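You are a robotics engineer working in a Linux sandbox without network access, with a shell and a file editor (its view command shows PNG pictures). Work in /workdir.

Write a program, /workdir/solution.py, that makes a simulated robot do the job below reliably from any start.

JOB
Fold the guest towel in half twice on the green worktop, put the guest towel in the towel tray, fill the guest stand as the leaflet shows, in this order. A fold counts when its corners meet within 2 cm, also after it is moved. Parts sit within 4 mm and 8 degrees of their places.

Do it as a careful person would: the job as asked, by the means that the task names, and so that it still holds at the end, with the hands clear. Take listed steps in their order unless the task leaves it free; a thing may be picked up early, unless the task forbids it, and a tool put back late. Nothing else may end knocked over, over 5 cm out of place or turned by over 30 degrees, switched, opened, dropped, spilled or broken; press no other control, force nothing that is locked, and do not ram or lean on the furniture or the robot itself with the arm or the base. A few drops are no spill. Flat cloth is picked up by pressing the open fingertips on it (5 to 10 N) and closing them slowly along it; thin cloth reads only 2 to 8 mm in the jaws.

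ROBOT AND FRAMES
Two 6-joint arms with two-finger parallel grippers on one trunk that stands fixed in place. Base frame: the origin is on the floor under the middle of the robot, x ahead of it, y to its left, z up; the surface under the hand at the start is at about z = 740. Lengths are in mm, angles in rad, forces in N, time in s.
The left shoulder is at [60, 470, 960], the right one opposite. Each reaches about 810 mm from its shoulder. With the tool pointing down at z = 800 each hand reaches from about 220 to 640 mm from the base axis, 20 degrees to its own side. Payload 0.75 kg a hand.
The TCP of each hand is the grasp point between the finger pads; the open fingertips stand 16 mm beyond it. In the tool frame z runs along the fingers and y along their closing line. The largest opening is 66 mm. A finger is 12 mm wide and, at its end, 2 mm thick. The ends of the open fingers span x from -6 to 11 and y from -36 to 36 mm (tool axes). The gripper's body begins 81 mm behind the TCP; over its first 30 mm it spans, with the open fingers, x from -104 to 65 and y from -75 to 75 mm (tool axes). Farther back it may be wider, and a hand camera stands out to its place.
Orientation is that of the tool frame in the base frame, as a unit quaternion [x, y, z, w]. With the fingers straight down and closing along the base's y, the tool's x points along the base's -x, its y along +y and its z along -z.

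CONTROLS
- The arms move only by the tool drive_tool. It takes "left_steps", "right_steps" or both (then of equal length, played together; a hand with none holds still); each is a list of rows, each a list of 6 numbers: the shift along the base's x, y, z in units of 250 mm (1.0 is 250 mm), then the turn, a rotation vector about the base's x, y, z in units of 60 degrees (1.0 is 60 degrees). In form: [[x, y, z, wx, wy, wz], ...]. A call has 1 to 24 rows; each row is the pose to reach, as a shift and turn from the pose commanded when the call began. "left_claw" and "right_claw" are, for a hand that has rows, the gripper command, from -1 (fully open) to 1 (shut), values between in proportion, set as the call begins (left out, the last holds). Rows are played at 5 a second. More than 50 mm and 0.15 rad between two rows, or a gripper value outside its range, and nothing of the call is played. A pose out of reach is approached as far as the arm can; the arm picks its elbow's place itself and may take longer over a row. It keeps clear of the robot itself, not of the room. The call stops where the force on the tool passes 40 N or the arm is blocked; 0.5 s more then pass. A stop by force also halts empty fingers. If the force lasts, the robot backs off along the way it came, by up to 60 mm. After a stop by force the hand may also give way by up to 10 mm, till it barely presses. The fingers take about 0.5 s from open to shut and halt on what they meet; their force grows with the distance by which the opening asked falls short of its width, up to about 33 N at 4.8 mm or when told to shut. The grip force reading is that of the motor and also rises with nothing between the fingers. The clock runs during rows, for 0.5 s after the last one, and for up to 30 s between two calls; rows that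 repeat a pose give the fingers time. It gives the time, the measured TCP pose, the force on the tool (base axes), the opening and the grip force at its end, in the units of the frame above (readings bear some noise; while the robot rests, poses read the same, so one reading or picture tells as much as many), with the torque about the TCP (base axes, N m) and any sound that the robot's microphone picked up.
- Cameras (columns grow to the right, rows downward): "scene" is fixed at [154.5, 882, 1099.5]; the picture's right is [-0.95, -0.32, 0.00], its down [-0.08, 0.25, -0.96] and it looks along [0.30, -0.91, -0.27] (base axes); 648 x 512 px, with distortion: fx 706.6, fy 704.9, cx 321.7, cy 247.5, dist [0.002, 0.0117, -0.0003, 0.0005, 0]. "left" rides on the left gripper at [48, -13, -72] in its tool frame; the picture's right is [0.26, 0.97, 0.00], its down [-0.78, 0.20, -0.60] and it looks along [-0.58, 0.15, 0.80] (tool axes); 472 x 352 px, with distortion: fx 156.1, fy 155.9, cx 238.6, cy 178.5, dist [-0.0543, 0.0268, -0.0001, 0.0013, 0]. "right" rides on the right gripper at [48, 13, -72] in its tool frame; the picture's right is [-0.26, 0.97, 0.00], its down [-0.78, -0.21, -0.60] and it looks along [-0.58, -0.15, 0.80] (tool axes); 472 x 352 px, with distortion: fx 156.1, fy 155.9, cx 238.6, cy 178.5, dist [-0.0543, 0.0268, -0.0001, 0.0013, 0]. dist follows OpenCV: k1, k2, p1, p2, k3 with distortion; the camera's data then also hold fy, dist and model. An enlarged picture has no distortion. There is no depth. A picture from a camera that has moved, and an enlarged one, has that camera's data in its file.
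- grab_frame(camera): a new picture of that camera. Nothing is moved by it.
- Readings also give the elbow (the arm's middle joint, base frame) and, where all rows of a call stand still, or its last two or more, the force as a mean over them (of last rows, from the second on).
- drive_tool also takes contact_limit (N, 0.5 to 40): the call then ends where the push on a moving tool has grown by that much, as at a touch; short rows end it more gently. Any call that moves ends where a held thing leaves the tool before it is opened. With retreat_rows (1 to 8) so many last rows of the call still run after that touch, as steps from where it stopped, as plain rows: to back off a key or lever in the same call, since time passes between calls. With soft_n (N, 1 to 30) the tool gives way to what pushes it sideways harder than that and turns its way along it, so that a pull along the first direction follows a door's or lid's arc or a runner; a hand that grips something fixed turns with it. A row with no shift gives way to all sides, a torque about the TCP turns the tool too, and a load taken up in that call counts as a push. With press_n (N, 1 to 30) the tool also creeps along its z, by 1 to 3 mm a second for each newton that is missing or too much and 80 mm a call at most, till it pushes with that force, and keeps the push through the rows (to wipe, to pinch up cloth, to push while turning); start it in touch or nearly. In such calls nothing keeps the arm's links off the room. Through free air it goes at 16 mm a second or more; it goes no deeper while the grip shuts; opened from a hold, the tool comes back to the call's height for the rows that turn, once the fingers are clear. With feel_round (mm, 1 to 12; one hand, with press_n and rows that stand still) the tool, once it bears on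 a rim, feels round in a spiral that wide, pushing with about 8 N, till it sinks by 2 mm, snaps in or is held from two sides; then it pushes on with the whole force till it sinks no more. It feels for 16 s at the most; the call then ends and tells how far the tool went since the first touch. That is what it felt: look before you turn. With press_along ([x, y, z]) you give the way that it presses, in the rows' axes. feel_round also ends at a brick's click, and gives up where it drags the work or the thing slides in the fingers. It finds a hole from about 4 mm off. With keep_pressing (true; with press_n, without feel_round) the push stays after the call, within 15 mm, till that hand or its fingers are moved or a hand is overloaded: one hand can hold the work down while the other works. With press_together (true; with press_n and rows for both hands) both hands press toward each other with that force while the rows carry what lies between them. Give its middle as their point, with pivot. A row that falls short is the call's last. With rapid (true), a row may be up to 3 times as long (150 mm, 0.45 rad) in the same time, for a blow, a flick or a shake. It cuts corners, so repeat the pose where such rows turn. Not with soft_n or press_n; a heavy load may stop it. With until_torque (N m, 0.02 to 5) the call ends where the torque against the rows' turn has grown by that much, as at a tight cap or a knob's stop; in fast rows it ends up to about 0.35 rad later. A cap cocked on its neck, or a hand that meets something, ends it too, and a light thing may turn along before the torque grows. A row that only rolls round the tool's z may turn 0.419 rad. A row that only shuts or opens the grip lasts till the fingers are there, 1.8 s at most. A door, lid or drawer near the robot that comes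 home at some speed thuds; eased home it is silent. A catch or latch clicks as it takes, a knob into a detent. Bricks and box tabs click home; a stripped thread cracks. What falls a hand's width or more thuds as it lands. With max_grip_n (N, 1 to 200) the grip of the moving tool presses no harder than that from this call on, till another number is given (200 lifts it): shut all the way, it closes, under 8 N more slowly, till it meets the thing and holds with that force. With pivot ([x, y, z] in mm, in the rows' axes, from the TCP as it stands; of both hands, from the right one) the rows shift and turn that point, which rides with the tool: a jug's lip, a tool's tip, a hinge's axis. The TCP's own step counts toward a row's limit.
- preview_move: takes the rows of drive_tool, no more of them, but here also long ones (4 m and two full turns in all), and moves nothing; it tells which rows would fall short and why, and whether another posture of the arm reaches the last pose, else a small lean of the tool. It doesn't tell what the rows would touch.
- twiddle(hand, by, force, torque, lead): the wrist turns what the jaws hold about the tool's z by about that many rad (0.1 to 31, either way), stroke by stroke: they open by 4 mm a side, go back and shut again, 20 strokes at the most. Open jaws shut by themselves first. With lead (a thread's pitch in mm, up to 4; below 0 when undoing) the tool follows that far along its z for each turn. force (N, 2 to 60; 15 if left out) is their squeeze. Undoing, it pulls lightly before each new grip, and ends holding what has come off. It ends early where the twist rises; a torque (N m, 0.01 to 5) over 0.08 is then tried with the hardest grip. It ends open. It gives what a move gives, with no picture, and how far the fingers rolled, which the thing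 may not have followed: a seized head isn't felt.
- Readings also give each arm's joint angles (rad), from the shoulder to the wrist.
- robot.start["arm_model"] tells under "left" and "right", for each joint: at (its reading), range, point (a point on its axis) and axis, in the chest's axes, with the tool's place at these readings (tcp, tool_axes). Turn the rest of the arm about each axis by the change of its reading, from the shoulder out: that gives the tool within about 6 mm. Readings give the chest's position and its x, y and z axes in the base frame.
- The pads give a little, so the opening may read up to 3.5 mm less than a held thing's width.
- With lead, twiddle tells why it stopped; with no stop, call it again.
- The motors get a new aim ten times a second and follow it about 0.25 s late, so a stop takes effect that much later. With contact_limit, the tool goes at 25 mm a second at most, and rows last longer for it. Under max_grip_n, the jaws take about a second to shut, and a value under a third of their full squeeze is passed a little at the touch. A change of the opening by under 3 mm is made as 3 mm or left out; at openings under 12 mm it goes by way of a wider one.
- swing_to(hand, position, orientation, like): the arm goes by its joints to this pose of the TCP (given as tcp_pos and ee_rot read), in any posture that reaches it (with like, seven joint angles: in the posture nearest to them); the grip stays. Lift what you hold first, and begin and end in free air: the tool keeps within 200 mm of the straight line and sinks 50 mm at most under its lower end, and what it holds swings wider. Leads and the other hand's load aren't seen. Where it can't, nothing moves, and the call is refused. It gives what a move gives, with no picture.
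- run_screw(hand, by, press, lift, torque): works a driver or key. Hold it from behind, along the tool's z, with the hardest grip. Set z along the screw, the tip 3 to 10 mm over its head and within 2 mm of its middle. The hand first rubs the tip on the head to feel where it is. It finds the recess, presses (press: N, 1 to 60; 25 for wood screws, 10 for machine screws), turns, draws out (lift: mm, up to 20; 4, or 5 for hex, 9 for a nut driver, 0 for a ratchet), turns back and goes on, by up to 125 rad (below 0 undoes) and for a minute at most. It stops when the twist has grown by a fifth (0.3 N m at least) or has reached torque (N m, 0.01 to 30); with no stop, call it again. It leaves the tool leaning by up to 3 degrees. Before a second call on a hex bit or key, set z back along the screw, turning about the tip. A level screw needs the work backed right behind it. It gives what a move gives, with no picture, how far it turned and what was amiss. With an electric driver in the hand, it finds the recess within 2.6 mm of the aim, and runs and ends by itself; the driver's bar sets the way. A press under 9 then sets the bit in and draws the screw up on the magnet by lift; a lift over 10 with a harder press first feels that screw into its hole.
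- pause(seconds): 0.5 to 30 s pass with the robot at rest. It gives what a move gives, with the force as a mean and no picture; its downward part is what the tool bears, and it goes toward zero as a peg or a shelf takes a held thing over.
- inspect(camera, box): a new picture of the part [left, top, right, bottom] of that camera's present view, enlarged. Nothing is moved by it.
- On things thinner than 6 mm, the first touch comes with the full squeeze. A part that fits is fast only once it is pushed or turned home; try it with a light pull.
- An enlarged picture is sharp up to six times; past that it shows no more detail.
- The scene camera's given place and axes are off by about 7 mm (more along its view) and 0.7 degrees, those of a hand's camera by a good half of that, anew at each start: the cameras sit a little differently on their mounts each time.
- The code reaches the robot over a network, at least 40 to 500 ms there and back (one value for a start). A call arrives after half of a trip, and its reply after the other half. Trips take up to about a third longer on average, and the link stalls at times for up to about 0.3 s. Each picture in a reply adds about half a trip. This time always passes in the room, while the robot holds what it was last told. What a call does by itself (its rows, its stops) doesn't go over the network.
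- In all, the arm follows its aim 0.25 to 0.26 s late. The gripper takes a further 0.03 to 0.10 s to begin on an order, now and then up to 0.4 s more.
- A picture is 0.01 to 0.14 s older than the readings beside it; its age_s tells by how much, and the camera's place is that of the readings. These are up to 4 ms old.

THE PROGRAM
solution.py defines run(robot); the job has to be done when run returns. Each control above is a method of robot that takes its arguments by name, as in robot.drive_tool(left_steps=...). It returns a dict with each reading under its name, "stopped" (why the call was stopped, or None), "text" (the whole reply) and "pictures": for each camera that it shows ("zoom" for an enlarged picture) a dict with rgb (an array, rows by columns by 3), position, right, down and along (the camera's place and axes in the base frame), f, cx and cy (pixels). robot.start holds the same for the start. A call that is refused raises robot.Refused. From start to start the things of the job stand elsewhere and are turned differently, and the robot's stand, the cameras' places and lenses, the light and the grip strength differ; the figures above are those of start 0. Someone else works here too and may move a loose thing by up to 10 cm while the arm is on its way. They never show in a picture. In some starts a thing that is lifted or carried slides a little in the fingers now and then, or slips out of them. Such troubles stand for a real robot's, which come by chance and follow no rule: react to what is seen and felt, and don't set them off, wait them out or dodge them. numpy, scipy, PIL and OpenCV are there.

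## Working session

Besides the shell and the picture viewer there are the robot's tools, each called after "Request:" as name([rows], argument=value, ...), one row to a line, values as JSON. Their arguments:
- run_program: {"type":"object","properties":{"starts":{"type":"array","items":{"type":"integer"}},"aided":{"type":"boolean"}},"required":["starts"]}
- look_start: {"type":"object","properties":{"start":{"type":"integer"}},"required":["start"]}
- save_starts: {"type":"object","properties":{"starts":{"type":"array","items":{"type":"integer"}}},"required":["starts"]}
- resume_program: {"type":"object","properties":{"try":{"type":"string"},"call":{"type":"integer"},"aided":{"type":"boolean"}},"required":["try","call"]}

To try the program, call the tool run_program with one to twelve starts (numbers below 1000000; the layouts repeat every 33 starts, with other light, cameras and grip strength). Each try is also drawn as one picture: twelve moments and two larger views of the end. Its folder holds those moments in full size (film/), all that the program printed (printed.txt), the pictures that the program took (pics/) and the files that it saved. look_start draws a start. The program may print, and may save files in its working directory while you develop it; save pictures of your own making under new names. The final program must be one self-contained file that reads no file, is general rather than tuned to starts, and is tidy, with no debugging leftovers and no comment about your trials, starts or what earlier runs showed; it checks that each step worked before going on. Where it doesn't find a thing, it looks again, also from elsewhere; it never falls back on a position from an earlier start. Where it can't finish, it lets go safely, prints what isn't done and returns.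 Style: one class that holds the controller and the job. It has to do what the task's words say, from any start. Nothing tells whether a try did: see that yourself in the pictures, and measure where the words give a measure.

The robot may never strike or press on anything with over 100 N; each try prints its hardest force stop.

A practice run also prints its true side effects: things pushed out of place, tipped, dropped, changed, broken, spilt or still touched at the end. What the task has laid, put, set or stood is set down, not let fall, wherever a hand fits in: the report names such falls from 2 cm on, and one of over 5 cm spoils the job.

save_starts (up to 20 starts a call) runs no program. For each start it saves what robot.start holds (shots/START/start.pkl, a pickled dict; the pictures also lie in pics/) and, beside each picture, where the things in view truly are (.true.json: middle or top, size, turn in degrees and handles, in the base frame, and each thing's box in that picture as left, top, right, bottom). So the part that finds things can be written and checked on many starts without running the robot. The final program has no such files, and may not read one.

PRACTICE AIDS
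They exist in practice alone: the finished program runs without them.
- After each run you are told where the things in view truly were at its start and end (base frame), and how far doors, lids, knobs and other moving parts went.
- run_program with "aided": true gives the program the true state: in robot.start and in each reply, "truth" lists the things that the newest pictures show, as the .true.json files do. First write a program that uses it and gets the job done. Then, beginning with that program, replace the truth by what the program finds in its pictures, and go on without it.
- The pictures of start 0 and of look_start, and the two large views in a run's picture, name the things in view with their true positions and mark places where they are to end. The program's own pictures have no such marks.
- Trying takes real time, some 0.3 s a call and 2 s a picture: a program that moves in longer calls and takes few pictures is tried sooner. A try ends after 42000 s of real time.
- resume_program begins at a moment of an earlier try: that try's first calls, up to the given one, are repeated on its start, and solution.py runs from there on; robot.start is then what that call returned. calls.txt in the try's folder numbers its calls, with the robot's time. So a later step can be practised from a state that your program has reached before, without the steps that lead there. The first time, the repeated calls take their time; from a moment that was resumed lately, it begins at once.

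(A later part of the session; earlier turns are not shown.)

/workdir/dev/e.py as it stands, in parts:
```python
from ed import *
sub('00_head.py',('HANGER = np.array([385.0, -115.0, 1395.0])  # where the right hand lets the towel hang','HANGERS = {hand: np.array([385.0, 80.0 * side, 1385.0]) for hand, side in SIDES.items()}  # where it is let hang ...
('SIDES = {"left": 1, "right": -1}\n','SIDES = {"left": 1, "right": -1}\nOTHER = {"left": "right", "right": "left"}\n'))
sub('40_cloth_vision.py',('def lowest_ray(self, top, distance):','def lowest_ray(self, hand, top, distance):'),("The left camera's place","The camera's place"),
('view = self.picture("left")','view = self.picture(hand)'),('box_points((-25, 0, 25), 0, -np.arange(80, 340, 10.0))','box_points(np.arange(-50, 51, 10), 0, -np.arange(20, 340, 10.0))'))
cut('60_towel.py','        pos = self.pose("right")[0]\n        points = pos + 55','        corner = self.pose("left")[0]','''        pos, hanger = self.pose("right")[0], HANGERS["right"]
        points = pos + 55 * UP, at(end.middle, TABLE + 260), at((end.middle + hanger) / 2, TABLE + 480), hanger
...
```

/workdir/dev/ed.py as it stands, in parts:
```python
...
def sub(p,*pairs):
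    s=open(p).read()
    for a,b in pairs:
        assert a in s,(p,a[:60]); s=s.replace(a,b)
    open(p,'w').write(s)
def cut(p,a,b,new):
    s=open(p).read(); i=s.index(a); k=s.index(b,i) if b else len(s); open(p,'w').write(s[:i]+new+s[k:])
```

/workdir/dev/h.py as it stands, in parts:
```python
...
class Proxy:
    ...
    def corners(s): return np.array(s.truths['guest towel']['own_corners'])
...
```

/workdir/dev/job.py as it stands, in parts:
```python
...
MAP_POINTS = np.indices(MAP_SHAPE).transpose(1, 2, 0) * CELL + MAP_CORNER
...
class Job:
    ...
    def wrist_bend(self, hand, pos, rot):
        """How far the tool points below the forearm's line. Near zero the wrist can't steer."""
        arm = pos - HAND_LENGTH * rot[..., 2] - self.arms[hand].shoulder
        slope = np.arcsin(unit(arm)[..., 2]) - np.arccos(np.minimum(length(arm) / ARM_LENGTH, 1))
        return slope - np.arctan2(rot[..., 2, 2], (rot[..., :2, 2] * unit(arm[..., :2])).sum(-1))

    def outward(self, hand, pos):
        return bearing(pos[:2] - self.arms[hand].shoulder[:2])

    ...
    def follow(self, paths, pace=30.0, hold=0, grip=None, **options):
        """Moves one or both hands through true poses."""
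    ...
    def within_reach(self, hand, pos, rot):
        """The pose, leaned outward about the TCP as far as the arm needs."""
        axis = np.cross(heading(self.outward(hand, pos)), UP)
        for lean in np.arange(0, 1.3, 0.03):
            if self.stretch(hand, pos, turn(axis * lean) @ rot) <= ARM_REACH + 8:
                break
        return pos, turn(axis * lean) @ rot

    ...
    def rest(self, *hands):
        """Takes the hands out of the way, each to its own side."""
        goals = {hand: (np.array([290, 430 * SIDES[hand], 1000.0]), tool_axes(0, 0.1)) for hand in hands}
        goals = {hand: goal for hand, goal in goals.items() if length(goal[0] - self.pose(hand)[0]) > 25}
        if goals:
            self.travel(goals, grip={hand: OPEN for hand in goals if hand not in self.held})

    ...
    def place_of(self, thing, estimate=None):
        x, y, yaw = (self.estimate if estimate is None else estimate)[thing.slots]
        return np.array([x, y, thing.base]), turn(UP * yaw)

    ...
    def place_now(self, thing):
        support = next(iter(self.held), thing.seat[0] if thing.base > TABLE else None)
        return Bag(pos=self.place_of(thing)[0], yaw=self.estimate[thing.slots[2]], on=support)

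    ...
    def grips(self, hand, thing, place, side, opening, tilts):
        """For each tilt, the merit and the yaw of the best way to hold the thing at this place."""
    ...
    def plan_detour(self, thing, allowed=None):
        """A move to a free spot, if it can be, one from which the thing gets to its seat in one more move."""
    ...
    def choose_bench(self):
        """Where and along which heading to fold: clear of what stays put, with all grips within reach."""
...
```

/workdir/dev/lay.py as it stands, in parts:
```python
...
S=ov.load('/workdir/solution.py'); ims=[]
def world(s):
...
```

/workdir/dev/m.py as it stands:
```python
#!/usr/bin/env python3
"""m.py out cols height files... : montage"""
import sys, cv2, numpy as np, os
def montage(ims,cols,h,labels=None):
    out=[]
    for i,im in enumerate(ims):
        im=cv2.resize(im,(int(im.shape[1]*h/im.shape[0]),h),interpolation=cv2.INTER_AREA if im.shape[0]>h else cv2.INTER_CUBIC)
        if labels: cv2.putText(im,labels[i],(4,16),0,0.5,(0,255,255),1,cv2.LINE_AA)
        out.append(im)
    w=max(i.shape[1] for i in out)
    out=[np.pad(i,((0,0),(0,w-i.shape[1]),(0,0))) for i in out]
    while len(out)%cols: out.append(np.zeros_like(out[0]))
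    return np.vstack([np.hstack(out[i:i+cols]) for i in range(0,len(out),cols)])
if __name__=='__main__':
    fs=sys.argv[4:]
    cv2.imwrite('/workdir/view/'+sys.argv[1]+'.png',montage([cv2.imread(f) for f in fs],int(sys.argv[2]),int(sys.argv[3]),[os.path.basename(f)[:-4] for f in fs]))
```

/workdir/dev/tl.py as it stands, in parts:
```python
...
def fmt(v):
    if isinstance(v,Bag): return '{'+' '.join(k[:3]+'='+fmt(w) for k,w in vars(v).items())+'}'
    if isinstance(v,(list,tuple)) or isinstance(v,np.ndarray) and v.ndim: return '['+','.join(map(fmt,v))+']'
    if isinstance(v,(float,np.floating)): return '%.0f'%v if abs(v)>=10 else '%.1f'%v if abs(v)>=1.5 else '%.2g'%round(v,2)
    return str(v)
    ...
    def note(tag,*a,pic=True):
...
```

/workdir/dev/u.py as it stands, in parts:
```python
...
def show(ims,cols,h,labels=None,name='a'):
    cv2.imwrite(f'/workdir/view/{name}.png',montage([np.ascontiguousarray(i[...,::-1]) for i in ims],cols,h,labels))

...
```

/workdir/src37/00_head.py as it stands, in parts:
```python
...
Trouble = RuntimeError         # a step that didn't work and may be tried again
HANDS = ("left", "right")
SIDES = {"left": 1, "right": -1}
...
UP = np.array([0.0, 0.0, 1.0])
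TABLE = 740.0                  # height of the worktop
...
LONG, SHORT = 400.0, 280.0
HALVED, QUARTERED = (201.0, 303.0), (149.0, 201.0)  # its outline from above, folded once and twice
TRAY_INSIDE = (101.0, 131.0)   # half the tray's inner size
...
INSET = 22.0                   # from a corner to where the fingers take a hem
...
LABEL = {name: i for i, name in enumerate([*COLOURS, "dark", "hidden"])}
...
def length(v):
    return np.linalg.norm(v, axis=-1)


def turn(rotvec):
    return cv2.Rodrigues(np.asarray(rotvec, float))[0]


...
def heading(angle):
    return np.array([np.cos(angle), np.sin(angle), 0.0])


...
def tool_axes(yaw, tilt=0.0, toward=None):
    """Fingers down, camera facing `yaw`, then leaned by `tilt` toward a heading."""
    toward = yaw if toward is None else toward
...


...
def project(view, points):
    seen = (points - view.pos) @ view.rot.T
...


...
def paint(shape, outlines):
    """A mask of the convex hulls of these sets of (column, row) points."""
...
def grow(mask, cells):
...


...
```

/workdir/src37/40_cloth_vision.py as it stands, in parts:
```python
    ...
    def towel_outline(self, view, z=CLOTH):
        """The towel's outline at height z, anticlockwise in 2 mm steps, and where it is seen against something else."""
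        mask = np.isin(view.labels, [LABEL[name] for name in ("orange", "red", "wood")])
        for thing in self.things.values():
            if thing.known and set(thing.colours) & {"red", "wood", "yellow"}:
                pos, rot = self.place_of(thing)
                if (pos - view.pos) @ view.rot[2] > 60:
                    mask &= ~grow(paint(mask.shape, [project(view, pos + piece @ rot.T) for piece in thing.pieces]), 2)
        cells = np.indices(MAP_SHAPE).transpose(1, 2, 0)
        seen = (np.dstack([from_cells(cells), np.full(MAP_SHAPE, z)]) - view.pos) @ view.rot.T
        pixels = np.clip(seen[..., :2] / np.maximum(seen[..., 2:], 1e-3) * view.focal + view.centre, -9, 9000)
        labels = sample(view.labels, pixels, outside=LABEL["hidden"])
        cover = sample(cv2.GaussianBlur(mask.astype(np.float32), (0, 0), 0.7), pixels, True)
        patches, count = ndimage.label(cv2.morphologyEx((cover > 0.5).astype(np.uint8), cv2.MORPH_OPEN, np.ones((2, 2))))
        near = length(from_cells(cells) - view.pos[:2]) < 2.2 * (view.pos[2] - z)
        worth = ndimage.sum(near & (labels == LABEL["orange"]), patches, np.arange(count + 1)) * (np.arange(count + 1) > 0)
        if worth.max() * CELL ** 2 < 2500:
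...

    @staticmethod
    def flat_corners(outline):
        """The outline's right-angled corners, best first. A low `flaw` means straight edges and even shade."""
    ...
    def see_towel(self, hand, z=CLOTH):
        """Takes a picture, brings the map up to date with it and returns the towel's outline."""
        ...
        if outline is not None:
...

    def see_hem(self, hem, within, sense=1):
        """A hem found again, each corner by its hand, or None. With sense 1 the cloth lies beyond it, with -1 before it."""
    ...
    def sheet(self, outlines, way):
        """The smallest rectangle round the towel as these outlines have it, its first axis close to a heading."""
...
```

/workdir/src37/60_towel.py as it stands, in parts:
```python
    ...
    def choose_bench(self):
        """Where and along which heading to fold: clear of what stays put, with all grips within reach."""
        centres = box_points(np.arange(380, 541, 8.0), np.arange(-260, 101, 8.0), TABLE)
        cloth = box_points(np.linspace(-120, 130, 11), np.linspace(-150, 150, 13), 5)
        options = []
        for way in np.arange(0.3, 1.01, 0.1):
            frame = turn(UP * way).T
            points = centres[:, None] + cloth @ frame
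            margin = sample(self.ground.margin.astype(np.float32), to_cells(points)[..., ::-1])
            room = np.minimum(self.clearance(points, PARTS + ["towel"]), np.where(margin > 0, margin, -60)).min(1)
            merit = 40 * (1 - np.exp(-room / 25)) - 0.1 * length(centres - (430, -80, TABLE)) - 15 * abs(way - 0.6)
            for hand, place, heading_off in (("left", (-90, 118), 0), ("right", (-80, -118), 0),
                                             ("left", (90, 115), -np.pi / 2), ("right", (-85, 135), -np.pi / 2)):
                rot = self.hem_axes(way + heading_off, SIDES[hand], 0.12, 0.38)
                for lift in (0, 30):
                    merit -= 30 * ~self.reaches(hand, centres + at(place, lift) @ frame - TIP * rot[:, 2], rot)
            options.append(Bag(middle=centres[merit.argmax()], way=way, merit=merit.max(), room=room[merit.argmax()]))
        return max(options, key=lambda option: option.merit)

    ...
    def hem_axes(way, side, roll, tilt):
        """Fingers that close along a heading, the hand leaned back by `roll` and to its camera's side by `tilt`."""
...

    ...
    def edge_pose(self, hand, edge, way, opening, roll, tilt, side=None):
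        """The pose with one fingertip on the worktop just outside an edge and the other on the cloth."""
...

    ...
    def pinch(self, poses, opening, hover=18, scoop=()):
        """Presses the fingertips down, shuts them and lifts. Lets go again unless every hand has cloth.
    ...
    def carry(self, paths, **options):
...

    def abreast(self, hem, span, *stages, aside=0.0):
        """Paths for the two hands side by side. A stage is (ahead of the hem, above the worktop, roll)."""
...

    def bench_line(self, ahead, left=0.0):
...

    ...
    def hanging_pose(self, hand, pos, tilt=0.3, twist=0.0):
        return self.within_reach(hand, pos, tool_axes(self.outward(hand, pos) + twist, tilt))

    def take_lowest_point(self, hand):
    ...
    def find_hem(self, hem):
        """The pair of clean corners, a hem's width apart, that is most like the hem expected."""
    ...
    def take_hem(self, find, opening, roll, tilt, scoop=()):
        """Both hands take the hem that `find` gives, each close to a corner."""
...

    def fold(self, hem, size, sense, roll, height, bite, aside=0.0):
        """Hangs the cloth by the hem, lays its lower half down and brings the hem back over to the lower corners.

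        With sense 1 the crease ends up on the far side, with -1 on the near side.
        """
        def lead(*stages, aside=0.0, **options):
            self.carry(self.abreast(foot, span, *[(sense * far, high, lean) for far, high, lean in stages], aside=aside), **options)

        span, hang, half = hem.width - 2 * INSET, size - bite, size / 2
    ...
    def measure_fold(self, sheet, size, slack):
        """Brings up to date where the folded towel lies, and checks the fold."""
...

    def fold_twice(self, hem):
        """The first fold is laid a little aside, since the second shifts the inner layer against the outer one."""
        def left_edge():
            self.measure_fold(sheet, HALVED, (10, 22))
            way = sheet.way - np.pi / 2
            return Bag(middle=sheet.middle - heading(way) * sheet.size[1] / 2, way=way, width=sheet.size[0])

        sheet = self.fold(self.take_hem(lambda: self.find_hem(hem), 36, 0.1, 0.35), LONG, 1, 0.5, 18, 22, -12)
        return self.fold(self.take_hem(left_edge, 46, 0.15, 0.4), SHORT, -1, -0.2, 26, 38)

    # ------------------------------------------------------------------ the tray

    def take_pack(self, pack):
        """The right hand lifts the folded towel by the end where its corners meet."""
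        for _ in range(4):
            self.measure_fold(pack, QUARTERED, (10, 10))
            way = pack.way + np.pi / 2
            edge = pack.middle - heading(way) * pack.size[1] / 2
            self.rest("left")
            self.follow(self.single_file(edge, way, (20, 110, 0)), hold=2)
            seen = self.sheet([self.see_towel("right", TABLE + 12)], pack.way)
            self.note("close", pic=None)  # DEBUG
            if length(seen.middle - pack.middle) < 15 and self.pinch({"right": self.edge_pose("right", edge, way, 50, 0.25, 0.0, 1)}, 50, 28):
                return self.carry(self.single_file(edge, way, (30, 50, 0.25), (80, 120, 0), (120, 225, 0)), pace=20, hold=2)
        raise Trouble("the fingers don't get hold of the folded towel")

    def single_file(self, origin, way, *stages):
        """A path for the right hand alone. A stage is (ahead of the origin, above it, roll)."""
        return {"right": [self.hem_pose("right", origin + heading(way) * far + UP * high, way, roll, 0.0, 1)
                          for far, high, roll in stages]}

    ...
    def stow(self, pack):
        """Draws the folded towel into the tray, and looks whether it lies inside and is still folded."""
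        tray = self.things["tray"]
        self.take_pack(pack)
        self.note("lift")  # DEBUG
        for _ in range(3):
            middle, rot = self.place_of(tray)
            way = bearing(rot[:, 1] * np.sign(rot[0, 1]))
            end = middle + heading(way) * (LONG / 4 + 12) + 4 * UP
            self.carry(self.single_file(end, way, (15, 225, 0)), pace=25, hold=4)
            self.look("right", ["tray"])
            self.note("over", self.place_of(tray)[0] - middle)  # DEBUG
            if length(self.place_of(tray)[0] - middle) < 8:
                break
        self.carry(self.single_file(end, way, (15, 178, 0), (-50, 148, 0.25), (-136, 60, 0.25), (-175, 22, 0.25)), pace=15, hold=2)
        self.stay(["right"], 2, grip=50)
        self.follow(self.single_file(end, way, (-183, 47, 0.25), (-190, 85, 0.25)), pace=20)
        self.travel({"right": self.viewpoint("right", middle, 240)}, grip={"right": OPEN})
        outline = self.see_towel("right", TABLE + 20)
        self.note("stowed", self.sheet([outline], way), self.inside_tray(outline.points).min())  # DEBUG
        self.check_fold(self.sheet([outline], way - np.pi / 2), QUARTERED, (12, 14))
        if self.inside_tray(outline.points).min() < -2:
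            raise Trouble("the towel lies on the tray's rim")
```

```bash
cd /workdir/dev; python3 - <<'E'
from ed import *
cut('60_towel.py','    def fold(self, hem','    @staticmethod\n    def check_fold','''    def close_fold(self, foot, sense, roll, height, bite, aside, looks):
        """Brings the hem in the hands over to the lower corners, which lie at about `foot`, and lets go.

        With sense 1 the hands come from the far side, with -1 from the near side. Returns the line of the corners.
        """
        def paths(*stages):
            return self.abreast(foot, span, *[(sense * far, high, lean) for far, high, lean in stages], aside=aside)

        span = foot.width - 2 * INSET + 2
        for attempt in range(3):
            self.carry(paths((bite + 55 + 20 * attempt, 65 + 10 * attempt, 0.6 * roll)), pace=15, hold=2)
            found = self.see_hem(foot, 60, sense)
            if found is not None:
                break
            foot.middle = foot.middle + 20 * sense * heading(foot.way)
        else:
            raise Trouble("the lower corners don't lie flat")
        foot = found
        self.carry(paths((bite + 14, height + 18, roll)), pace=15, hold=2)
        if looks > 1:
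            foot = self.see_hem(foot, 25, sense) or foot
        self.carry(paths((bite, height, roll)), pace=10, hold=1)
        self.note("end")  # DEBUG
        self.follow(paths((bite - 9, height + 3, roll)), grip=dict.fromkeys(HANDS, 18), hold=1)
        span += 10
        self.follow(paths((bite - 22, height + 14, roll), (bite - 28, height + 50, roll)), pace=20, grip=dict.fromkeys(HANDS, 44))
        return foot

    def first_fold(self, hem):
        """Hangs the towel by a hem, lays its lower half down and brings the hem back over it.

        The hem is laid a little aside, since the second fold shifts the inner layer against the outer one.
        """
        hem = self.take_hem(lambda: self.find_hem(hem), 36, 0.1, 0.35)
        span, foot = hem.width - 2 * INSET, Bag(**vars(self.bench_line(-LONG / 4)), width=hem.width)
        self.carry(self.abreast(hem, span, (100, 210, 0), (100, 400, 0)))
        self.carry(self.abreast(foot, span, (-70, 400, 0), aside=-10), hold=5, pace=25)
        self.note("hang")  # DEBUG
        self.carry(self.abreast(foot, span, (30, 364, 0), (120, 322, 0), (245, 166, 0), (160, 120, 0.1)), pace=20)
        foot = self.close_fold(foot, 1, roll=0.5, height=18, bite=22, aside=-10, looks=2)
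        return Bag(middle=foot.middle + heading(foot.way) * LONG / 4, way=foot.way)

    def second_fold(self, sheet):
        """Lifts the left edge, draws the towel in till the right edge is within reach, and lays the one on the other."""
        def left_edge():
            self.measure_fold(sheet, HALVED, (10, 22))
            way = sheet.way - np.pi / 2
            return Bag(middle=sheet.middle - heading(way) * sheet.size[1] / 2, way=way, width=sheet.size[0])

        edge = self.take_hem(left_edge, 50, 0.3, 0.4, scoop=((40, 4), (28, 2)))
        span, ahead = edge.width - 2 * INSET, heading(edge.way)
        for drawn in range(120, 200, 10):
            farthest = edge.middle + turn(UP * edge.way) @ (SHORT - 22 - drawn, span / 2, 0)
            if length((farthest - self.arms["left"].shoulder)[:2]) < 670:
                break
        foot = Bag(middle=edge.middle + ahead * (SHORT + 10 - drawn), way=edge.way, width=edge.width)
        self.carry(self.abreast(edge, span, (10, 70, 0), (105 - drawn, 150, 0)), pace=15, hold=1)
        self.note("hang", drawn)  # DEBUG
        self.carry(self.abreast(foot, span, (-140, 120, -0.1), (-105, 95, -0.15)), pace=15)
        foot = self.close_fold(foot, -1, roll=-0.5, height=26, bite=29, aside=0, looks=1)
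        return Bag(middle=foot.middle - heading(foot.way) * SHORT / 4, way=foot.way + np.pi / 2)

''')
cut('60_towel.py','    def fold_twice','    # ------------------------------------------------------------------ the tray','')
cut('60_towel.py','    def take_pack','    def single_file','''    def take_pack(self, pack):
        """The right hand lifts the folded towel by the end where its corners meet, all four layers in its fingers."""
        for _ in range(4):
            self.measure_fold(pack, QUARTERED, (10, 10))
            way = pack.way
            edge = pack.middle + turn(UP * way) @ (-pack.size[0] / 2, -8, 0)
            self.rest("left")
            self.follow(self.single_file(edge, way, (20, 110, 0)), hold=2)
            seen = self.sheet([self.see_towel("right", TABLE + 12)], way)
            self.note("close", pic=None)  # DEBUG
            pose = self.edge_pose("right", edge, way, 60, 0.4, 0.0, 1)
            if length(seen.middle - pack.middle) < 15 and self.pinch({"right": pose}, 60, 28, ((50, 5), (40, 4), (28, 0))):
                return self.carry(self.single_file(edge, way, (30, 50, 0.4), (80, 120, 0), (120, 225, 0)), pace=20, hold=2)
        raise Trouble("the fingers don't get hold of the folded towel")

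''')
sub('60_towel.py',("self.sheet([outline], way - np.pi / 2), QUARTERED, (12, 14))","self.sheet([outline], way), QUARTERED, (14, 12))"),
('''        return self.within_reach(hand, pos, tool_axes(self.outward(hand, pos) + twist, tilt))
''','''        """A pose for the upper hand, leaned no farther than its wrist can steer."""
        yaw = self.outward(hand, pos) + twist
        while tilt > 0.8 and self.wrist_bend(hand, pos, tool_axes(yaw, tilt)) < 0.3:
            tilt -= 0.05
        return self.within_reach(hand, pos, tool_axes(yaw, tilt))
'''),
('''            for hand, place, heading_off in (("left", (-90, 118), 0), ("right", (-80, -118), 0),
                                             ("left", (90, 115), -np.pi / 2), ("right", (-85, 135), -np.pi / 2)):
                rot = self.hem_axes(way + heading_off, SIDES[hand], 0.12, 0.38)
''','''            for hand, place, heading_off, roll in (("left", (-90, 118), 0, 0.1), ("right", (-80, -118), 0, 0.1),
                                                   ("left", (90, 115), -np.pi / 2, 0.25), ("right", (-85, 135), -np.pi / 2, 0.25)):
                rot = self.hem_axes(way + heading_off, SIDES[hand], roll, 0.38)
'''))
sub('00_head.py',("(149.0, 201.0)","(202.0, 149.0)"))
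sub('40_cloth_vision.py',('''        for thing in self.things.values():
            if thing.known and set''','''        surely = ndimage.binary_opening(view.labels == LABEL["orange"], np.ones((9, 9)))
        for thing in self.things.values():
            if thing.known and set'''),
('''                    mask &= ~grow(paint(mask.shape, [project(view, pos + piece @ rot.T) for piece in thing.pieces]), 2)
''','''                    shape = grow(paint(mask.shape, [project(view, pos + piece @ rot.T) for piece in thing.pieces]), 2)
                    mask &= ~shape | surely & (thing.name == "stand")
'''))
E
./build.sh w3.py; time python3 lay.py | cut -c1-150
```

```text
0 {mid=[444,-164,740] way=0.7 mer=17 roo=29} purR13 redR12 tumR13 potL13 soaL12 2s
1 {mid=[452,-140,740] way=0.8 mer=14 roo=22} redL14 tumL14 bluL12 yelL12 purL11 tumL12 soaL8 3s
2 {mid=[500,-76,740] way=0.6 mer=30 roo=64} purL14 redL12 soaL11 tumL12 1s
3 {mid=[444,-140,740] way=0.6 mer=31 roo=70} bluL13 purR13 tumL13 potR11 soaR13* 2s
4 {mid=[484,-92,740] way=0.6 mer=31 roo=60} redL12 yelL12 cotL13 soaL13 tumL12 2s
LEFT STANDING ['soap']
5 {mid=[436,-124,740] way=0.6 mer=32 roo=64} redL14 bluL13 cotL9 tumR12 2s
6 {mid=[420,-92,740] way=0.4 mer=22 roo=28} redL12 cotL12 soaL13 potL12 1s
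LEFT STANDING ['soap']
7 {mid=[460,-100,740] way=0.6 mer=28 roo=40} tumL14 redL13 bluR11 purL13 tumL12 2s
8 {mid=[476,-84,740] way=0.6 mer=32 roo=62} yelL13 redL12 potL13 soaL11 tumL10 2s
9 {mid=[460,4.0,740] way=0.5 mer=24 roo=48} purL14 cotL11 soaL9 1s
10 {mid=[500,-116,740] way=0.8 mer=12 roo=22} tumL14 bluL13 redL11 yelL10 purL12 tumL11 soaR11* 3s
11 {mid=[444,-140,740] way=0.6 mer=28 roo=48} bluL12 yelR12 cotR13 tumL11 potL8 soaL11 3s
12 {mid=[492,-84,740] way=0.6 mer=30 roo=60} bluL12 redL12 cotL12 soaL12 potL12 2s
13 {mid=[516,-52,740] way=0.6 mer=28 roo=66} yelL12 tumL12 soaL7 1s
14 {mid=[484,-44,740] way=0.6 mer=25 roo=40} yelL13 bluL14 soaL12 potL12 1s
15 {mid=[428,-68,740] way=0.5 mer=34 roo=62} bluL8 soaL11 tumL11 1s
16 {mid=[436,-36,740] way=0.5 mer=24 roo=34} tumL13 purL12 tumL12 soaL13 potL11 2s
17 {mid=[484,-100,740] way=0.6 mer=30 roo=56} yelL14 purL13 bluL12 tumL12 soaL8 2s
18 {mid=[436,-84,740] way=0.6 mer=-41 roo=-17} tumL13 redL12 purL13 cotL12 potR11* soaR13* tumR13* 7s
19 {mid=[444,-164,740] way=0.7 mer=19 roo=32} tumL13 redL13 tumL11 soaL9 potR10 2s
20 {mid=[484,-100,740] way=0.6 mer=27 roo=44} bluL13 cotL13 tumL11 potL13 soaL9 redR11* 4s
21 {mid=[468,-116,740] way=0.6 mer=19 roo=23} redL13 bluL13 tumL12 potL12 soaL9 2s
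22 {mid=[484,-20,740] way=0.9 mer=17 roo=33} purL13 bluL12 potL13 soaL9 1s
23 {mid=[468,-84,740] way=0.6 mer=33 roo=67} bluL11 redL12 soaL11 tumL13 1s
24 {mid=[476,-76,740] way=0.6 mer=28 roo=41} bluL13 purL13 yelL13 redL10 cotL11 tumL14 3s
25 {mid=[468,-76,740] way=0.6 mer=34 roo=70} bluL12 tumR14 soaL9 1s
26 {mid=[500,-52,740] way=0.6 mer=29 roo=64} yelL14 purL13 soaL11 potL11 tumL10 2s
27 {mid=[444,-76,740] way=0.6 mer=31 roo=43} bluL13 redL12 potL11 soaL8 1s
28 {mid=[460,-148,740] way=0.7 mer=19 roo=29} redL12 cotL13 tumL12 potL13 soaR0* 2s
29 {mid=[468,-116,740] way=0.6 mer=29 roo=50} yelL12 purL11 soaL13 tumL12 potL13 2s
30 {mid=[412,-76,740] way=0.3 mer=25 roo=38} tumL12 yelL13 redL11 potR13 1s
31 {mid=[468,-36,740] way=0.6 mer=32 roo=70} bluL14 tumL13 redL13 soaL12 1s
32 {mid=[484,-100,740] way=0.6 mer=22 roo=30} yelL13 tumL13 cotL11 potL12 tumL12 soaL9 bluR6* 5s
real	1m8.582s
user	1m7.422s
sys	0m1.395s
```

```bash
cd /workdir/dev; python3 - <<'E'
from lay import *
for s in (5,7):
    j=world(s); j.bench=j.choose_bench(); t=j.things['soap']; p=j.place_now(t); print(s,S.fmt(p),[S.length((p.pos-j.arms[h].shoulder)[:2]).round() for h in S.HANDS])
    for h in S.HANDS:
        for side in(0,1): print(h,side,j.grips(h,t,p,side,min(2*t.size[side]+20,66),S.TILTS)[0].round(0))
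    print(S.fmt(j.plan_detour(t)))
    print({n:j.place_of(q)[0][:2].round().tolist() for n,q in j.things.items() if n in('stand','tray')}, S.MAP_POINTS[j.ground.towel].mean(0))
E
python3 -c "
from u import *
show([cv2.imread(f'/workdir/shots/{s}/pics/000_scene.png')[150:,:,::-1] for s in (5,7,18)],3,362)"
```

```text
5 {pos=[533,-17,740] yaw=-1.6 on=None} [np.float64(679.0), np.float64(655.0)]
left 0 [-inf -inf -inf -inf -inf -inf -inf -inf]
left 1 [-inf -inf -inf -inf -inf -inf -inf -inf]
right 0 [-inf -inf -inf -inf -inf -inf   9.   7.]
right 1 [-inf -inf -inf -inf -inf -inf  10.   9.]
{mer=11 han=right wid=32 til=0.66 yaw=-0.03 end=0.1 sid=0 sta={pos=[533,-17,740] yaw=-1.6 on=None} goa={pos=[314,12,740] yaw=-1.5 on=None} wor=10}
{'stand': [458.0, 242.0], 'tray': [523.0, -459.0]} [ 461.24 -181.84]
7 {pos=[563,-65,740] yaw=-1.2 on=None} [np.float64(734.0), np.float64(646.0)]
left 0 [-inf -inf -inf -inf -inf -inf -inf -inf]
left 1 [-inf -inf -inf -inf -inf -inf -inf -inf]
right 0 [-inf -inf -inf -inf -25. -27. -30. -inf]
right 1 [-inf -inf -inf -inf -inf -inf -inf -inf]
{mer=-inf wor=-inf}
{'stand': [610.0, 187.0], 'tray': [421.0, -571.0]} [ 535.21 -182.92]
```

View /workdir/view/a.png

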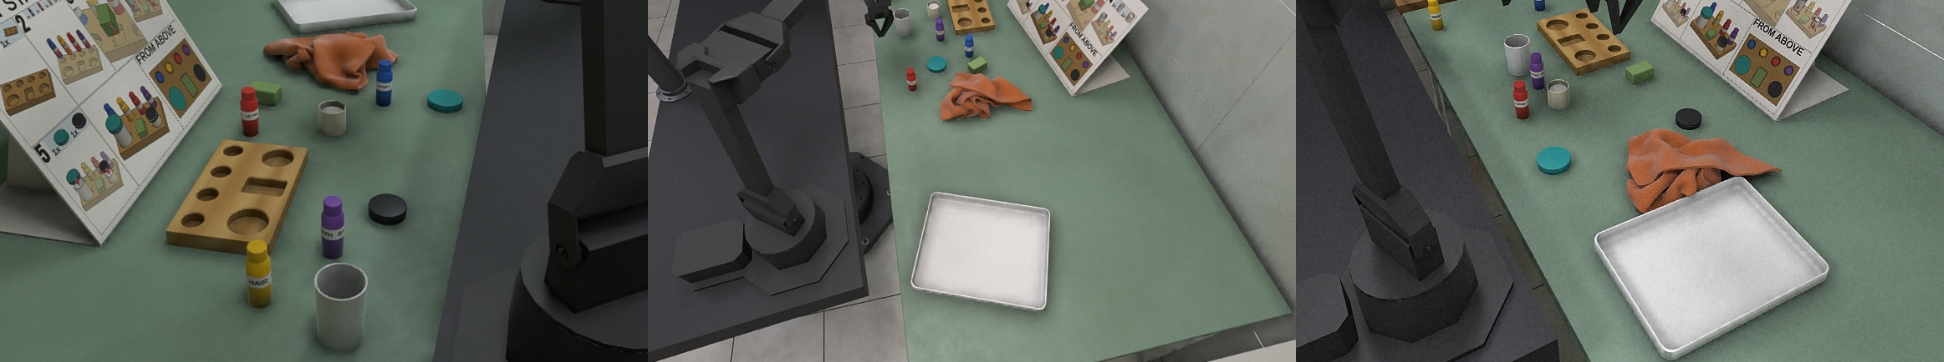

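```bash
cd /workdir; sed -n 106,390p src/20_vision.py
```

```text
        return trust.sum() > 0.55 * 2 * len(sightings)

    # ------------------------------------------------------------------ finding things

    def place_of(self, thing, estimate=None):
        x, y, yaw = (self.estimate if estimate is None else estimate)[thing.slots]
        return np.array([x, y, thing.base]), turn(UP * yaw)

    def assume(self, thing, place, doubt):
        self.estimate[thing.slots] = *place.pos[:2], place.yaw
        self.spread[thing.slots], self.spread[:, thing.slots] = 0, 0
        self.spread[thing.slots, thing.slots] = np.square([doubt, doubt, doubt / 40])
        thing.base, thing.known = place.pos[2], True

    def reseat(self):
        """Takes the parts in the stand to be where the stand has them."""
        for thing in self.things.values():
            if thing.seated:
                self.assume(thing, self.seat_of(thing), 1.5)

    def shows(self, view, thing):
        """Whether the picture has the thing's colours where it is thought to be."""
        pos, rot = self.place_of(thing)
        labels = view.labels[paint(view.labels.shape, [project(view, pos + piece @ rot.T) for piece in thing.pieces])]
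        own, alike = (np.isin(labels, [LABEL[name] for name in names]).sum()
                      for names in (thing.colours, thing.colours + thing.trim + thing.blends + thing.load))
        return min(own / 0.2, alike / 0.65) >= (labels != LABEL["hidden"]).sum() - 20

    def match(self, view, above, thing, guess, yaws):
        """Slides the thing's outline over the map near a guess. Returns its best score and place."""
        def worth(*values):
            table = np.full(len(LABEL), values[0], np.float32)
            for names, value in zip((thing.trim + thing.blends + thing.load, thing.colours, ["green"], ["hidden"]), values[1:]):
                table[[LABEL[name] for name in names]] = value
            return table

        best = (-1.0, None)
        for yaw in yaws:
            shadows = [to_cells(on_level(view, project(view, at(guess, thing.base) + piece @ turn(UP * yaw).T), TABLE))
                       for piece in thing.pieces]
            low = np.vstack(shadows).min(0).astype(int) - 6
            size = np.vstack(shadows).max(0).astype(int) + 7 - low
            if size.max() > 260:
                break
            inside = paint(size, [(shadow - low)[:, ::-1] for shadow in shadows])
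            around = grow(inside, 5) & ~grow(inside, 1)
            slack = 8 + size.max() // 5
            window = sample(above, (np.indices(size + 2 * slack).T + low - slack)[..., ::-1], outside=LABEL["hidden"]).T
            scores = sum(cv2.matchTemplate(table[window], (mask * share / mask.sum()).astype(np.float32), cv2.TM_CCORR)
                         for table, mask, share in ((worth(-0.3, 0.5, 1, -1, 0), inside, 0.65),
                                                    (worth(0, -0.1, -1, 1, 0), around, 0.35)))
            cell = np.array(np.unravel_index(scores.argmax(), scores.shape))
            if scores.max() > best[0]:
                shrink = 1 - (thing.base + thing.pieces[-1][-1, 2] / 2 - TABLE) / (view.pos[2] - TABLE)
                best = (scores.max(), np.r_[guess[:2] + (cell - slack) * CELL * shrink, yaw])
        return best

    def spot(self, view, above, thing):
        """The best match of a thing among the patches of its colour."""
        mask = np.isin(above, [LABEL[name] for name in thing.colours]).astype(np.uint8)
        mask = cv2.morphologyEx(mask, cv2.MORPH_OPEN, np.ones((3, 3)))
        count, _, stats, middles = cv2.connectedComponentsWithStats(mask)
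        points = np.vstack(thing.pieces)
        width, depth, height = np.ptp(points, axis=0)
        best = (-1.0, None)
        for area, middle in zip(stats[1:, 4] * CELL ** 2, from_cells(middles[1:, ::-1])):
            rise = (thing.base + height / 2 - TABLE) / (view.pos[2] - TABLE)
            slope = length(middle - view.pos[:2]) / (view.pos[2] - TABLE)
            expected = (width * depth + width * height * slope) / (1 - rise) ** 2
            if rise > 0.7 or slope > 3.5 or not 0.15 < area / expected < 2.5:
                continue
            guess = middle + (view.pos[:2] - middle) * rise
            found = self.match(view, above, thing, guess, np.arange(-np.pi, 0, 0.2) if thing.turns else [0.0])
            if found[0] > 0.3:
                yaws = found[1][2] + np.arange(-0.12, 0.13, 0.04) if thing.turns else [0.0]
                best = max(best, self.match(view, above, thing, found[1], yaws), key=lambda pair: pair[0])
        return best

    def edges(self, view, thing, pos, rot, reach, cover, lenience=0.0):
        """Searches across the thing's outline for its edges in the picture.

        Returns the outline's points in the thing's frame, their normals in the picture, the pixels of their
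        edges, which of them are rims of pockets, and the share of the visible outline that was found.
        """
        pieces = thing.pieces
        if thing.seated and thing.seat[0] == "stand":
            pieces = [np.c_[piece[:, :2], np.maximum(piece[:, 2], STAND_TOP - POCKET_FLOOR)] for piece in pieces]
        hulls = [project(view, pos + piece @ rot.T) for piece in pieces]
        points, normals, pocket = [], [], []
        for i, piece in enumerate(pieces + thing.pockets):
            pixels = project(view, pos + piece @ rot.T)
            order = cv2.convexHull(pixels.astype(np.float32), returnPoints=False)[:, 0]
            order = np.r_[order, order[0]]
            sides = np.diff(pixels[order], axis=0)
            way = np.r_[0, np.cumsum(length(sides) + 1e-9)]
            stops = np.linspace(0, way[-1], int(np.clip(way[-1] / 3, 12, 40 if i else 90)), endpoint=False)
            local = np.stack([np.interp(stops, way, column) for column in piece[order].T], 1)
            outward = unit(sides[np.searchsorted(way, stops, "right") - 1] @ [[0, -1], [1, 0]])
            if i < len(hulls) > 1:
                beside = project(view, pos + local @ rot.T) + outward
                clear = ~sample(paint(view.labels.shape, hulls[:i] + hulls[i + 1:]).astype(np.uint8), beside[None])[0]\
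                    .astype(bool)
                local, outward = local[clear], outward[clear]
            points.append(local), normals.append(outward), pocket.append(np.full(len(local), i >= len(hulls)))
        points, normals, pocket = np.vstack(points), np.vstack(normals), np.concatenate(pocket)
        pixels = project(view, pos + points @ rot.T)
        steps = np.arange(-reach - 3, reach + 3.1, 0.5)
        lines = pixels[:, None] + steps[:, None] * normals[:, None]
        mix, labels = sample(view.mix, lines, True), sample(view.labels, lines, outside=LABEL["hidden"])
        blocked = labels == LABEL["hidden"]
        if cover is not None:
            blocked |= sample(cover.astype(np.uint8), lines) > 0
        own = np.isin(labels, [LABEL[name] for name in thing.colours + thing.trim])
        alike = own | np.isin(labels, [LABEL[name] for name in thing.blends])
        change = (mix[:, 8:-4] - mix[:, 4:-8]) / (mix[..., 2].mean(1) + 0.05)[:, None, None]
        strength = np.where(pocket[:, None], 0.6 * change[..., 2], length(change * [1, 1, 0.35]))
        free = ~(blocked[:, :-12] | blocked[:, 6:-6] | blocked[:, 12:])
        peaks = (strength == ndimage.maximum_filter1d(strength, 3, axis=1)) & alike[:, 1:-11] & free
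        peaks[:, [0, -1]] = False
        worth = strength * peaks * np.where(own[:, 11:-1] == pocket[:, None], 1, lenience)
        best = (worth * (1 - 0.5 * (steps[6:-6] / reach) ** 2)).argmax(1).clip(1, len(steps) - 14)
        before, peak, after = (strength[np.arange(len(best)), best + k] for k in (-1, 0, 1))
        found = worth[np.arange(len(best)), best] > 0.045
        offset = steps[6:-6][best] + 0.25 * (after - before) / np.maximum(2 * peak - before - after, 1e-6)
        return Bag(points=points[found], normals=normals[found], pocket=pocket[found],
                   pixels=(pixels + offset[:, None] * normals)[found],
                   share=found.sum() / max(free[:, len(steps) // 2 - 6].sum(), 1))

    @staticmethod
    def edge_misses(view, edges, pos, rot):
        """How far the edges lie outside the outline in mm, and how that falls as its points shift."""
        points = pos + edges.points @ rot.T
        seen = (points - view.pos) @ view.rot.T
        scale = np.maximum(seen[:, 2], 5.0) / view.focal[0]
        misses = ((edges.pixels - project(view, points)) * edges.normals).sum(1) * scale
        slopes = np.c_[edges.normals, -(edges.normals * seen[:, :2]).sum(1) / np.maximum(seen[:, 2], 5.0)] @ view.rot
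        return points, misses, slopes, np.hypot(0.35 * scale, 0.25)

    def study(self, view, search=()):
        """Fits the things' outlines in a picture, and so corrects their places and the camera's."""
        self.reseat()
        above = self.from_above(self.aim(view))
        size = len(self.estimate)
        prior = np.r_[self.estimate, np.zeros(6)]
        spread = np.zeros((size + 6, size + 6))
        spread[:size, :size] = self.spread
        spread[size:, size:] = np.diag(np.square([.3, .3, .3, .001, .001, .001])) * (view.camera in HANDS or 0.01)
        if view.camera in HANDS:
            arm, joints = self.arms[view.camera], CAMERA_SLOTS[view.camera][:6]
            if arm.looked_from is not None:
                spread[joints, joints] += 0.003 ** 2 * min(length(view.joints - arm.looked_from), 1.5)
            arm.looked_from = view.joints
        spotted = self.spot_all(view, above, search)
        for name, place in spotted.items():
            thing = self.things[name]
            if not thing.known:
                prior[thing.slots] = place
                spread[thing.slots], spread[:, thing.slots] = 0, 0
                spread[thing.slots, thing.slots] = 50 ** 2, 50 ** 2, 0.3 ** 2
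            elif thing.turns:
                place[2] = prior[thing.slots[2]] + wrap(place[2] - prior[thing.slots[2]], np.pi)
        things = [thing for thing in self.things.values() if thing.name in spotted or thing.known]
        state, jumps = prior.copy(), {name: 20.0 for name in spotted}
        for stage, reach in enumerate((3.5, 3.0, 2.0, 1.5)):
            places = {thing.name: self.place_of(thing, state) for thing in things}
            if stage == 0:
                places.update({name: (at(p, self.things[name].base), turn(UP * p[2])) for name, p in spotted.items()})
            found = self.all_edges(view, [t for t in things if stage > 1 or t.name in spotted], places, reach)
            for k in range(6 if stage == 0 else 3):
                state, after = self.adjust(view, found, state, prior, spread, jumps, 0 if stage + k < 4 else 1)
        self.estimate, self.spread = state[:size], after[:size, :size]
        for name, edges in found.items():
            if edges.fit > 0.5:
                self.things[name].known = True
                view.seen.add(name)
        view.fitted = found
        return view

    def spot_all(self, view, above, names):
        spotted = {}
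        busy = [held.thing.name for held in self.held.values()]
        matches = {name: self.spot(view, above, self.things[name]) for name in names
                   if name not in busy and not self.things[name].seated}
        for name, (score, place) in sorted(matches.items(), key=lambda item: -item[1][0]):
            thing = self.things[name]
            near = place is not None and length(place[:2] - self.estimate[thing.slots[:2]]) < (130 if thing.load else 45)
            needed = 0.5 if near else 0.75 if thing.known else 0.66
            if score > needed and all(length(place[:2] - other[:2]) > 22 for other in spotted.values()):
                spotted[name] = place
        return spotted

    def all_edges(self, view, things, places, reach):
        shadows = {name: [project(view, pos + piece @ rot.T) for piece in self.things[name].pieces]
                   for name, (pos, rot) in places.items() if (pos - view.pos) @ view.rot[2] > 60}
        found = {}
        for thing in things:
            if thing.name in shadows:
                pos, rot = places[thing.name]
                cover = paint(view.labels.shape, [shadow for name in shadows for shadow in shadows[name]
                                                  if name not in (thing.name, "stand", "tray")])
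                pixel = view.focal[0] / length(pos - view.pos)
                edges = self.edges(view, thing, pos, rot, np.ceil(reach * np.clip(1.6 * pixel, 1, 3)), cover)
                if len(edges.points) >= 8 and edges.share > 0.4:
                    found[thing.name] = edges
        return found

    def adjust(self, view, found, state, prior, spread, jumps, strict):
        """One Gauss-Newton step. A thing that disagrees with the rest is taken to have been moved."""
        size = len(self.estimate)
        spread, lever = spread.copy(), np.c_[view.lever, np.eye(6)]
        information, pull = np.zeros_like(spread), np.zeros(size + 6)
        for name, edges in found.items():
            thing = self.things[name]
            pos, rot = self.place_of(thing, state)
            points, misses, slopes, noise = self.edge_misses(view, edges, pos, rot)
            rows = -np.c_[slopes, np.cross(points - view.pivot - lever[:3] @ state, slopes)] @ lever
            rows[:, thing.slots] = np.c_[slopes[:, :2], np.cross(points - pos, slopes)[:, 2] * thing.turns]
            swell = np.c_[edges.pocket, ~edges.pocket] * noise[:, None]
            weights = min(1.0, (60 if thing.pockets else 14) / len(misses)) / noise ** 2
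            if strict:
                close = 1 / (1 + ((misses - np.median(misses)) / noise / 2) ** 2) ** 2
                edges.fit, edges.misses = edges.share * (close > 0.25).mean(), misses
                weights = weights * close
            weights = np.diag(weights) - (weights[:, None] * swell) @ np.linalg.solve(
                swell.T @ (weights[:, None] * swell) + np.eye(2) / 2, swell.T * weights)
            information += rows.T @ weights @ rows
            pull += rows.T @ weights @ (misses + rows @ (state - prior))
            spread[thing.slots, thing.slots] += jumps.setdefault(name, 2.0) ** 2 * np.array([1, 1, 4e-4])
        gain = np.linalg.inv(np.eye(size + 6) + information @ spread)
        force = gain @ pull
        for name in found:
            jumps[name] = max(0.3 * jumps[name] ** 2 * length(force[self.things[name].slots] * [1, 1, 0.02]), 0.05)
        state = prior + spread @ force
        view.jitter = state[size:]
        self.aim(view, state[:size])
        after = spread @ gain
        return state, (after + after.T) / 2

    @staticmethod
    def held_pose(held, slip):
        """The part's pose in the tool frame, once it has slipped forward, sideways and up, and turned on the pads."""
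        rot = turn([0, held.tilt + slip[3], 0]) @ np.diag([-1.0, 1.0, -1.0]) @ turn(UP * held.yaw)
        pinch = held.pinch + turn([0, held.tilt, 0]) @ (slip[:3] * [-1, 1, -1])
        return pinch - held.thing.pinch[0] * rot[:, 2], rot

    def fit_held(self, view, held):
        """Finds how the part sits between the fingers, and hides it in the picture."""
        inner = Bag(**{**vars(view), "pos": (view.told_pos - view.pivot) @ view.tool, "rot": view.told_rot @ view.tool})
        fingers = hand_shape(self.width(view.camera))[:FINGER_POINTS].reshape(2, -1, 3)
        cover = paint(view.labels.shape, [project(inner, finger[finger[:, 2] > -40]) for finger in fingers])
        if held.thing.colours == ["dark"]:
            inner.labels = np.where(view.labels == LABEL["hidden"], LABEL["dark"], view.labels).astype(np.uint8)
        doubt, axes = np.array([0.8, 0.5, 2, 0.015, 0.25]), turn([0, held.tilt, 0]) * [-1, 1, -1]
        fits = []
        for slide, swing in box_points((0, -7, 7), (0, -0.2, 0.2, -0.45, 0.45), 0)[:, :2]:
            slip = held.slip + [0, 0, slide, swing, 0]
            for reach in (7, 4, 2):
                edges = self.edges(inner, held.thing, *self.held_pose(held, slip), reach, cover, 0.6)
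                for scale in (reach, reach / 2):
                    pos, rot = self.held_pose(held, slip)
                    points, misses, slopes, noise = self.edge_misses(inner, edges, pos, rot)
                    swings = np.cross(points - pos - held.thing.pinch[0] * rot[:, 2], slopes)[:, 1]
                    rows, misses = np.c_[slopes @ axes, swings, np.ones(len(misses))], misses - slip[4]
                    close = 1 / (1 + (misses / noise / scale) ** 2) ** 2
                    weighted = rows.T * close / noise ** 2 * min(1, 20 / max(len(misses), 1))
                    firmness = 1 / (doubt ** 2 + 0.25 * slip ** 2)
                    slip = slip + np.linalg.solve(weighted @ rows + np.diag(firmness), weighted @ misses - slip * firmness)
            jump = length((slip - held.slip)[:4] * [1, 1, 1, 40])
            fits.append((edges.share * np.sqrt(close).sum() / max(len(close), 12) - 0.005 * jump, slip, edges))
        score, slip, edges = max(fits, key=lambda fit: fit[0])
        held.debug = (slip, len(edges.points), edges.share, score, edges.pixels, inner, cover)
        if score > (0.58 if held.thing.glossy else 0.25):
            held.slip = slip
            held.pos, held.rot = self.held_pose(held, slip)
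        outline = [project(inner, held.pos + piece @ held.rot.T) for piece in held.thing.pieces]
        view.labels[grow(paint(view.labels.shape, outline), 2)] = LABEL["hidden"]

    def look(self, hand, search=()):
        view = self.picture(hand)
        if hand in self.held:
            self.fit_held(view, self.held[hand])
        return self.study(view, search)
```

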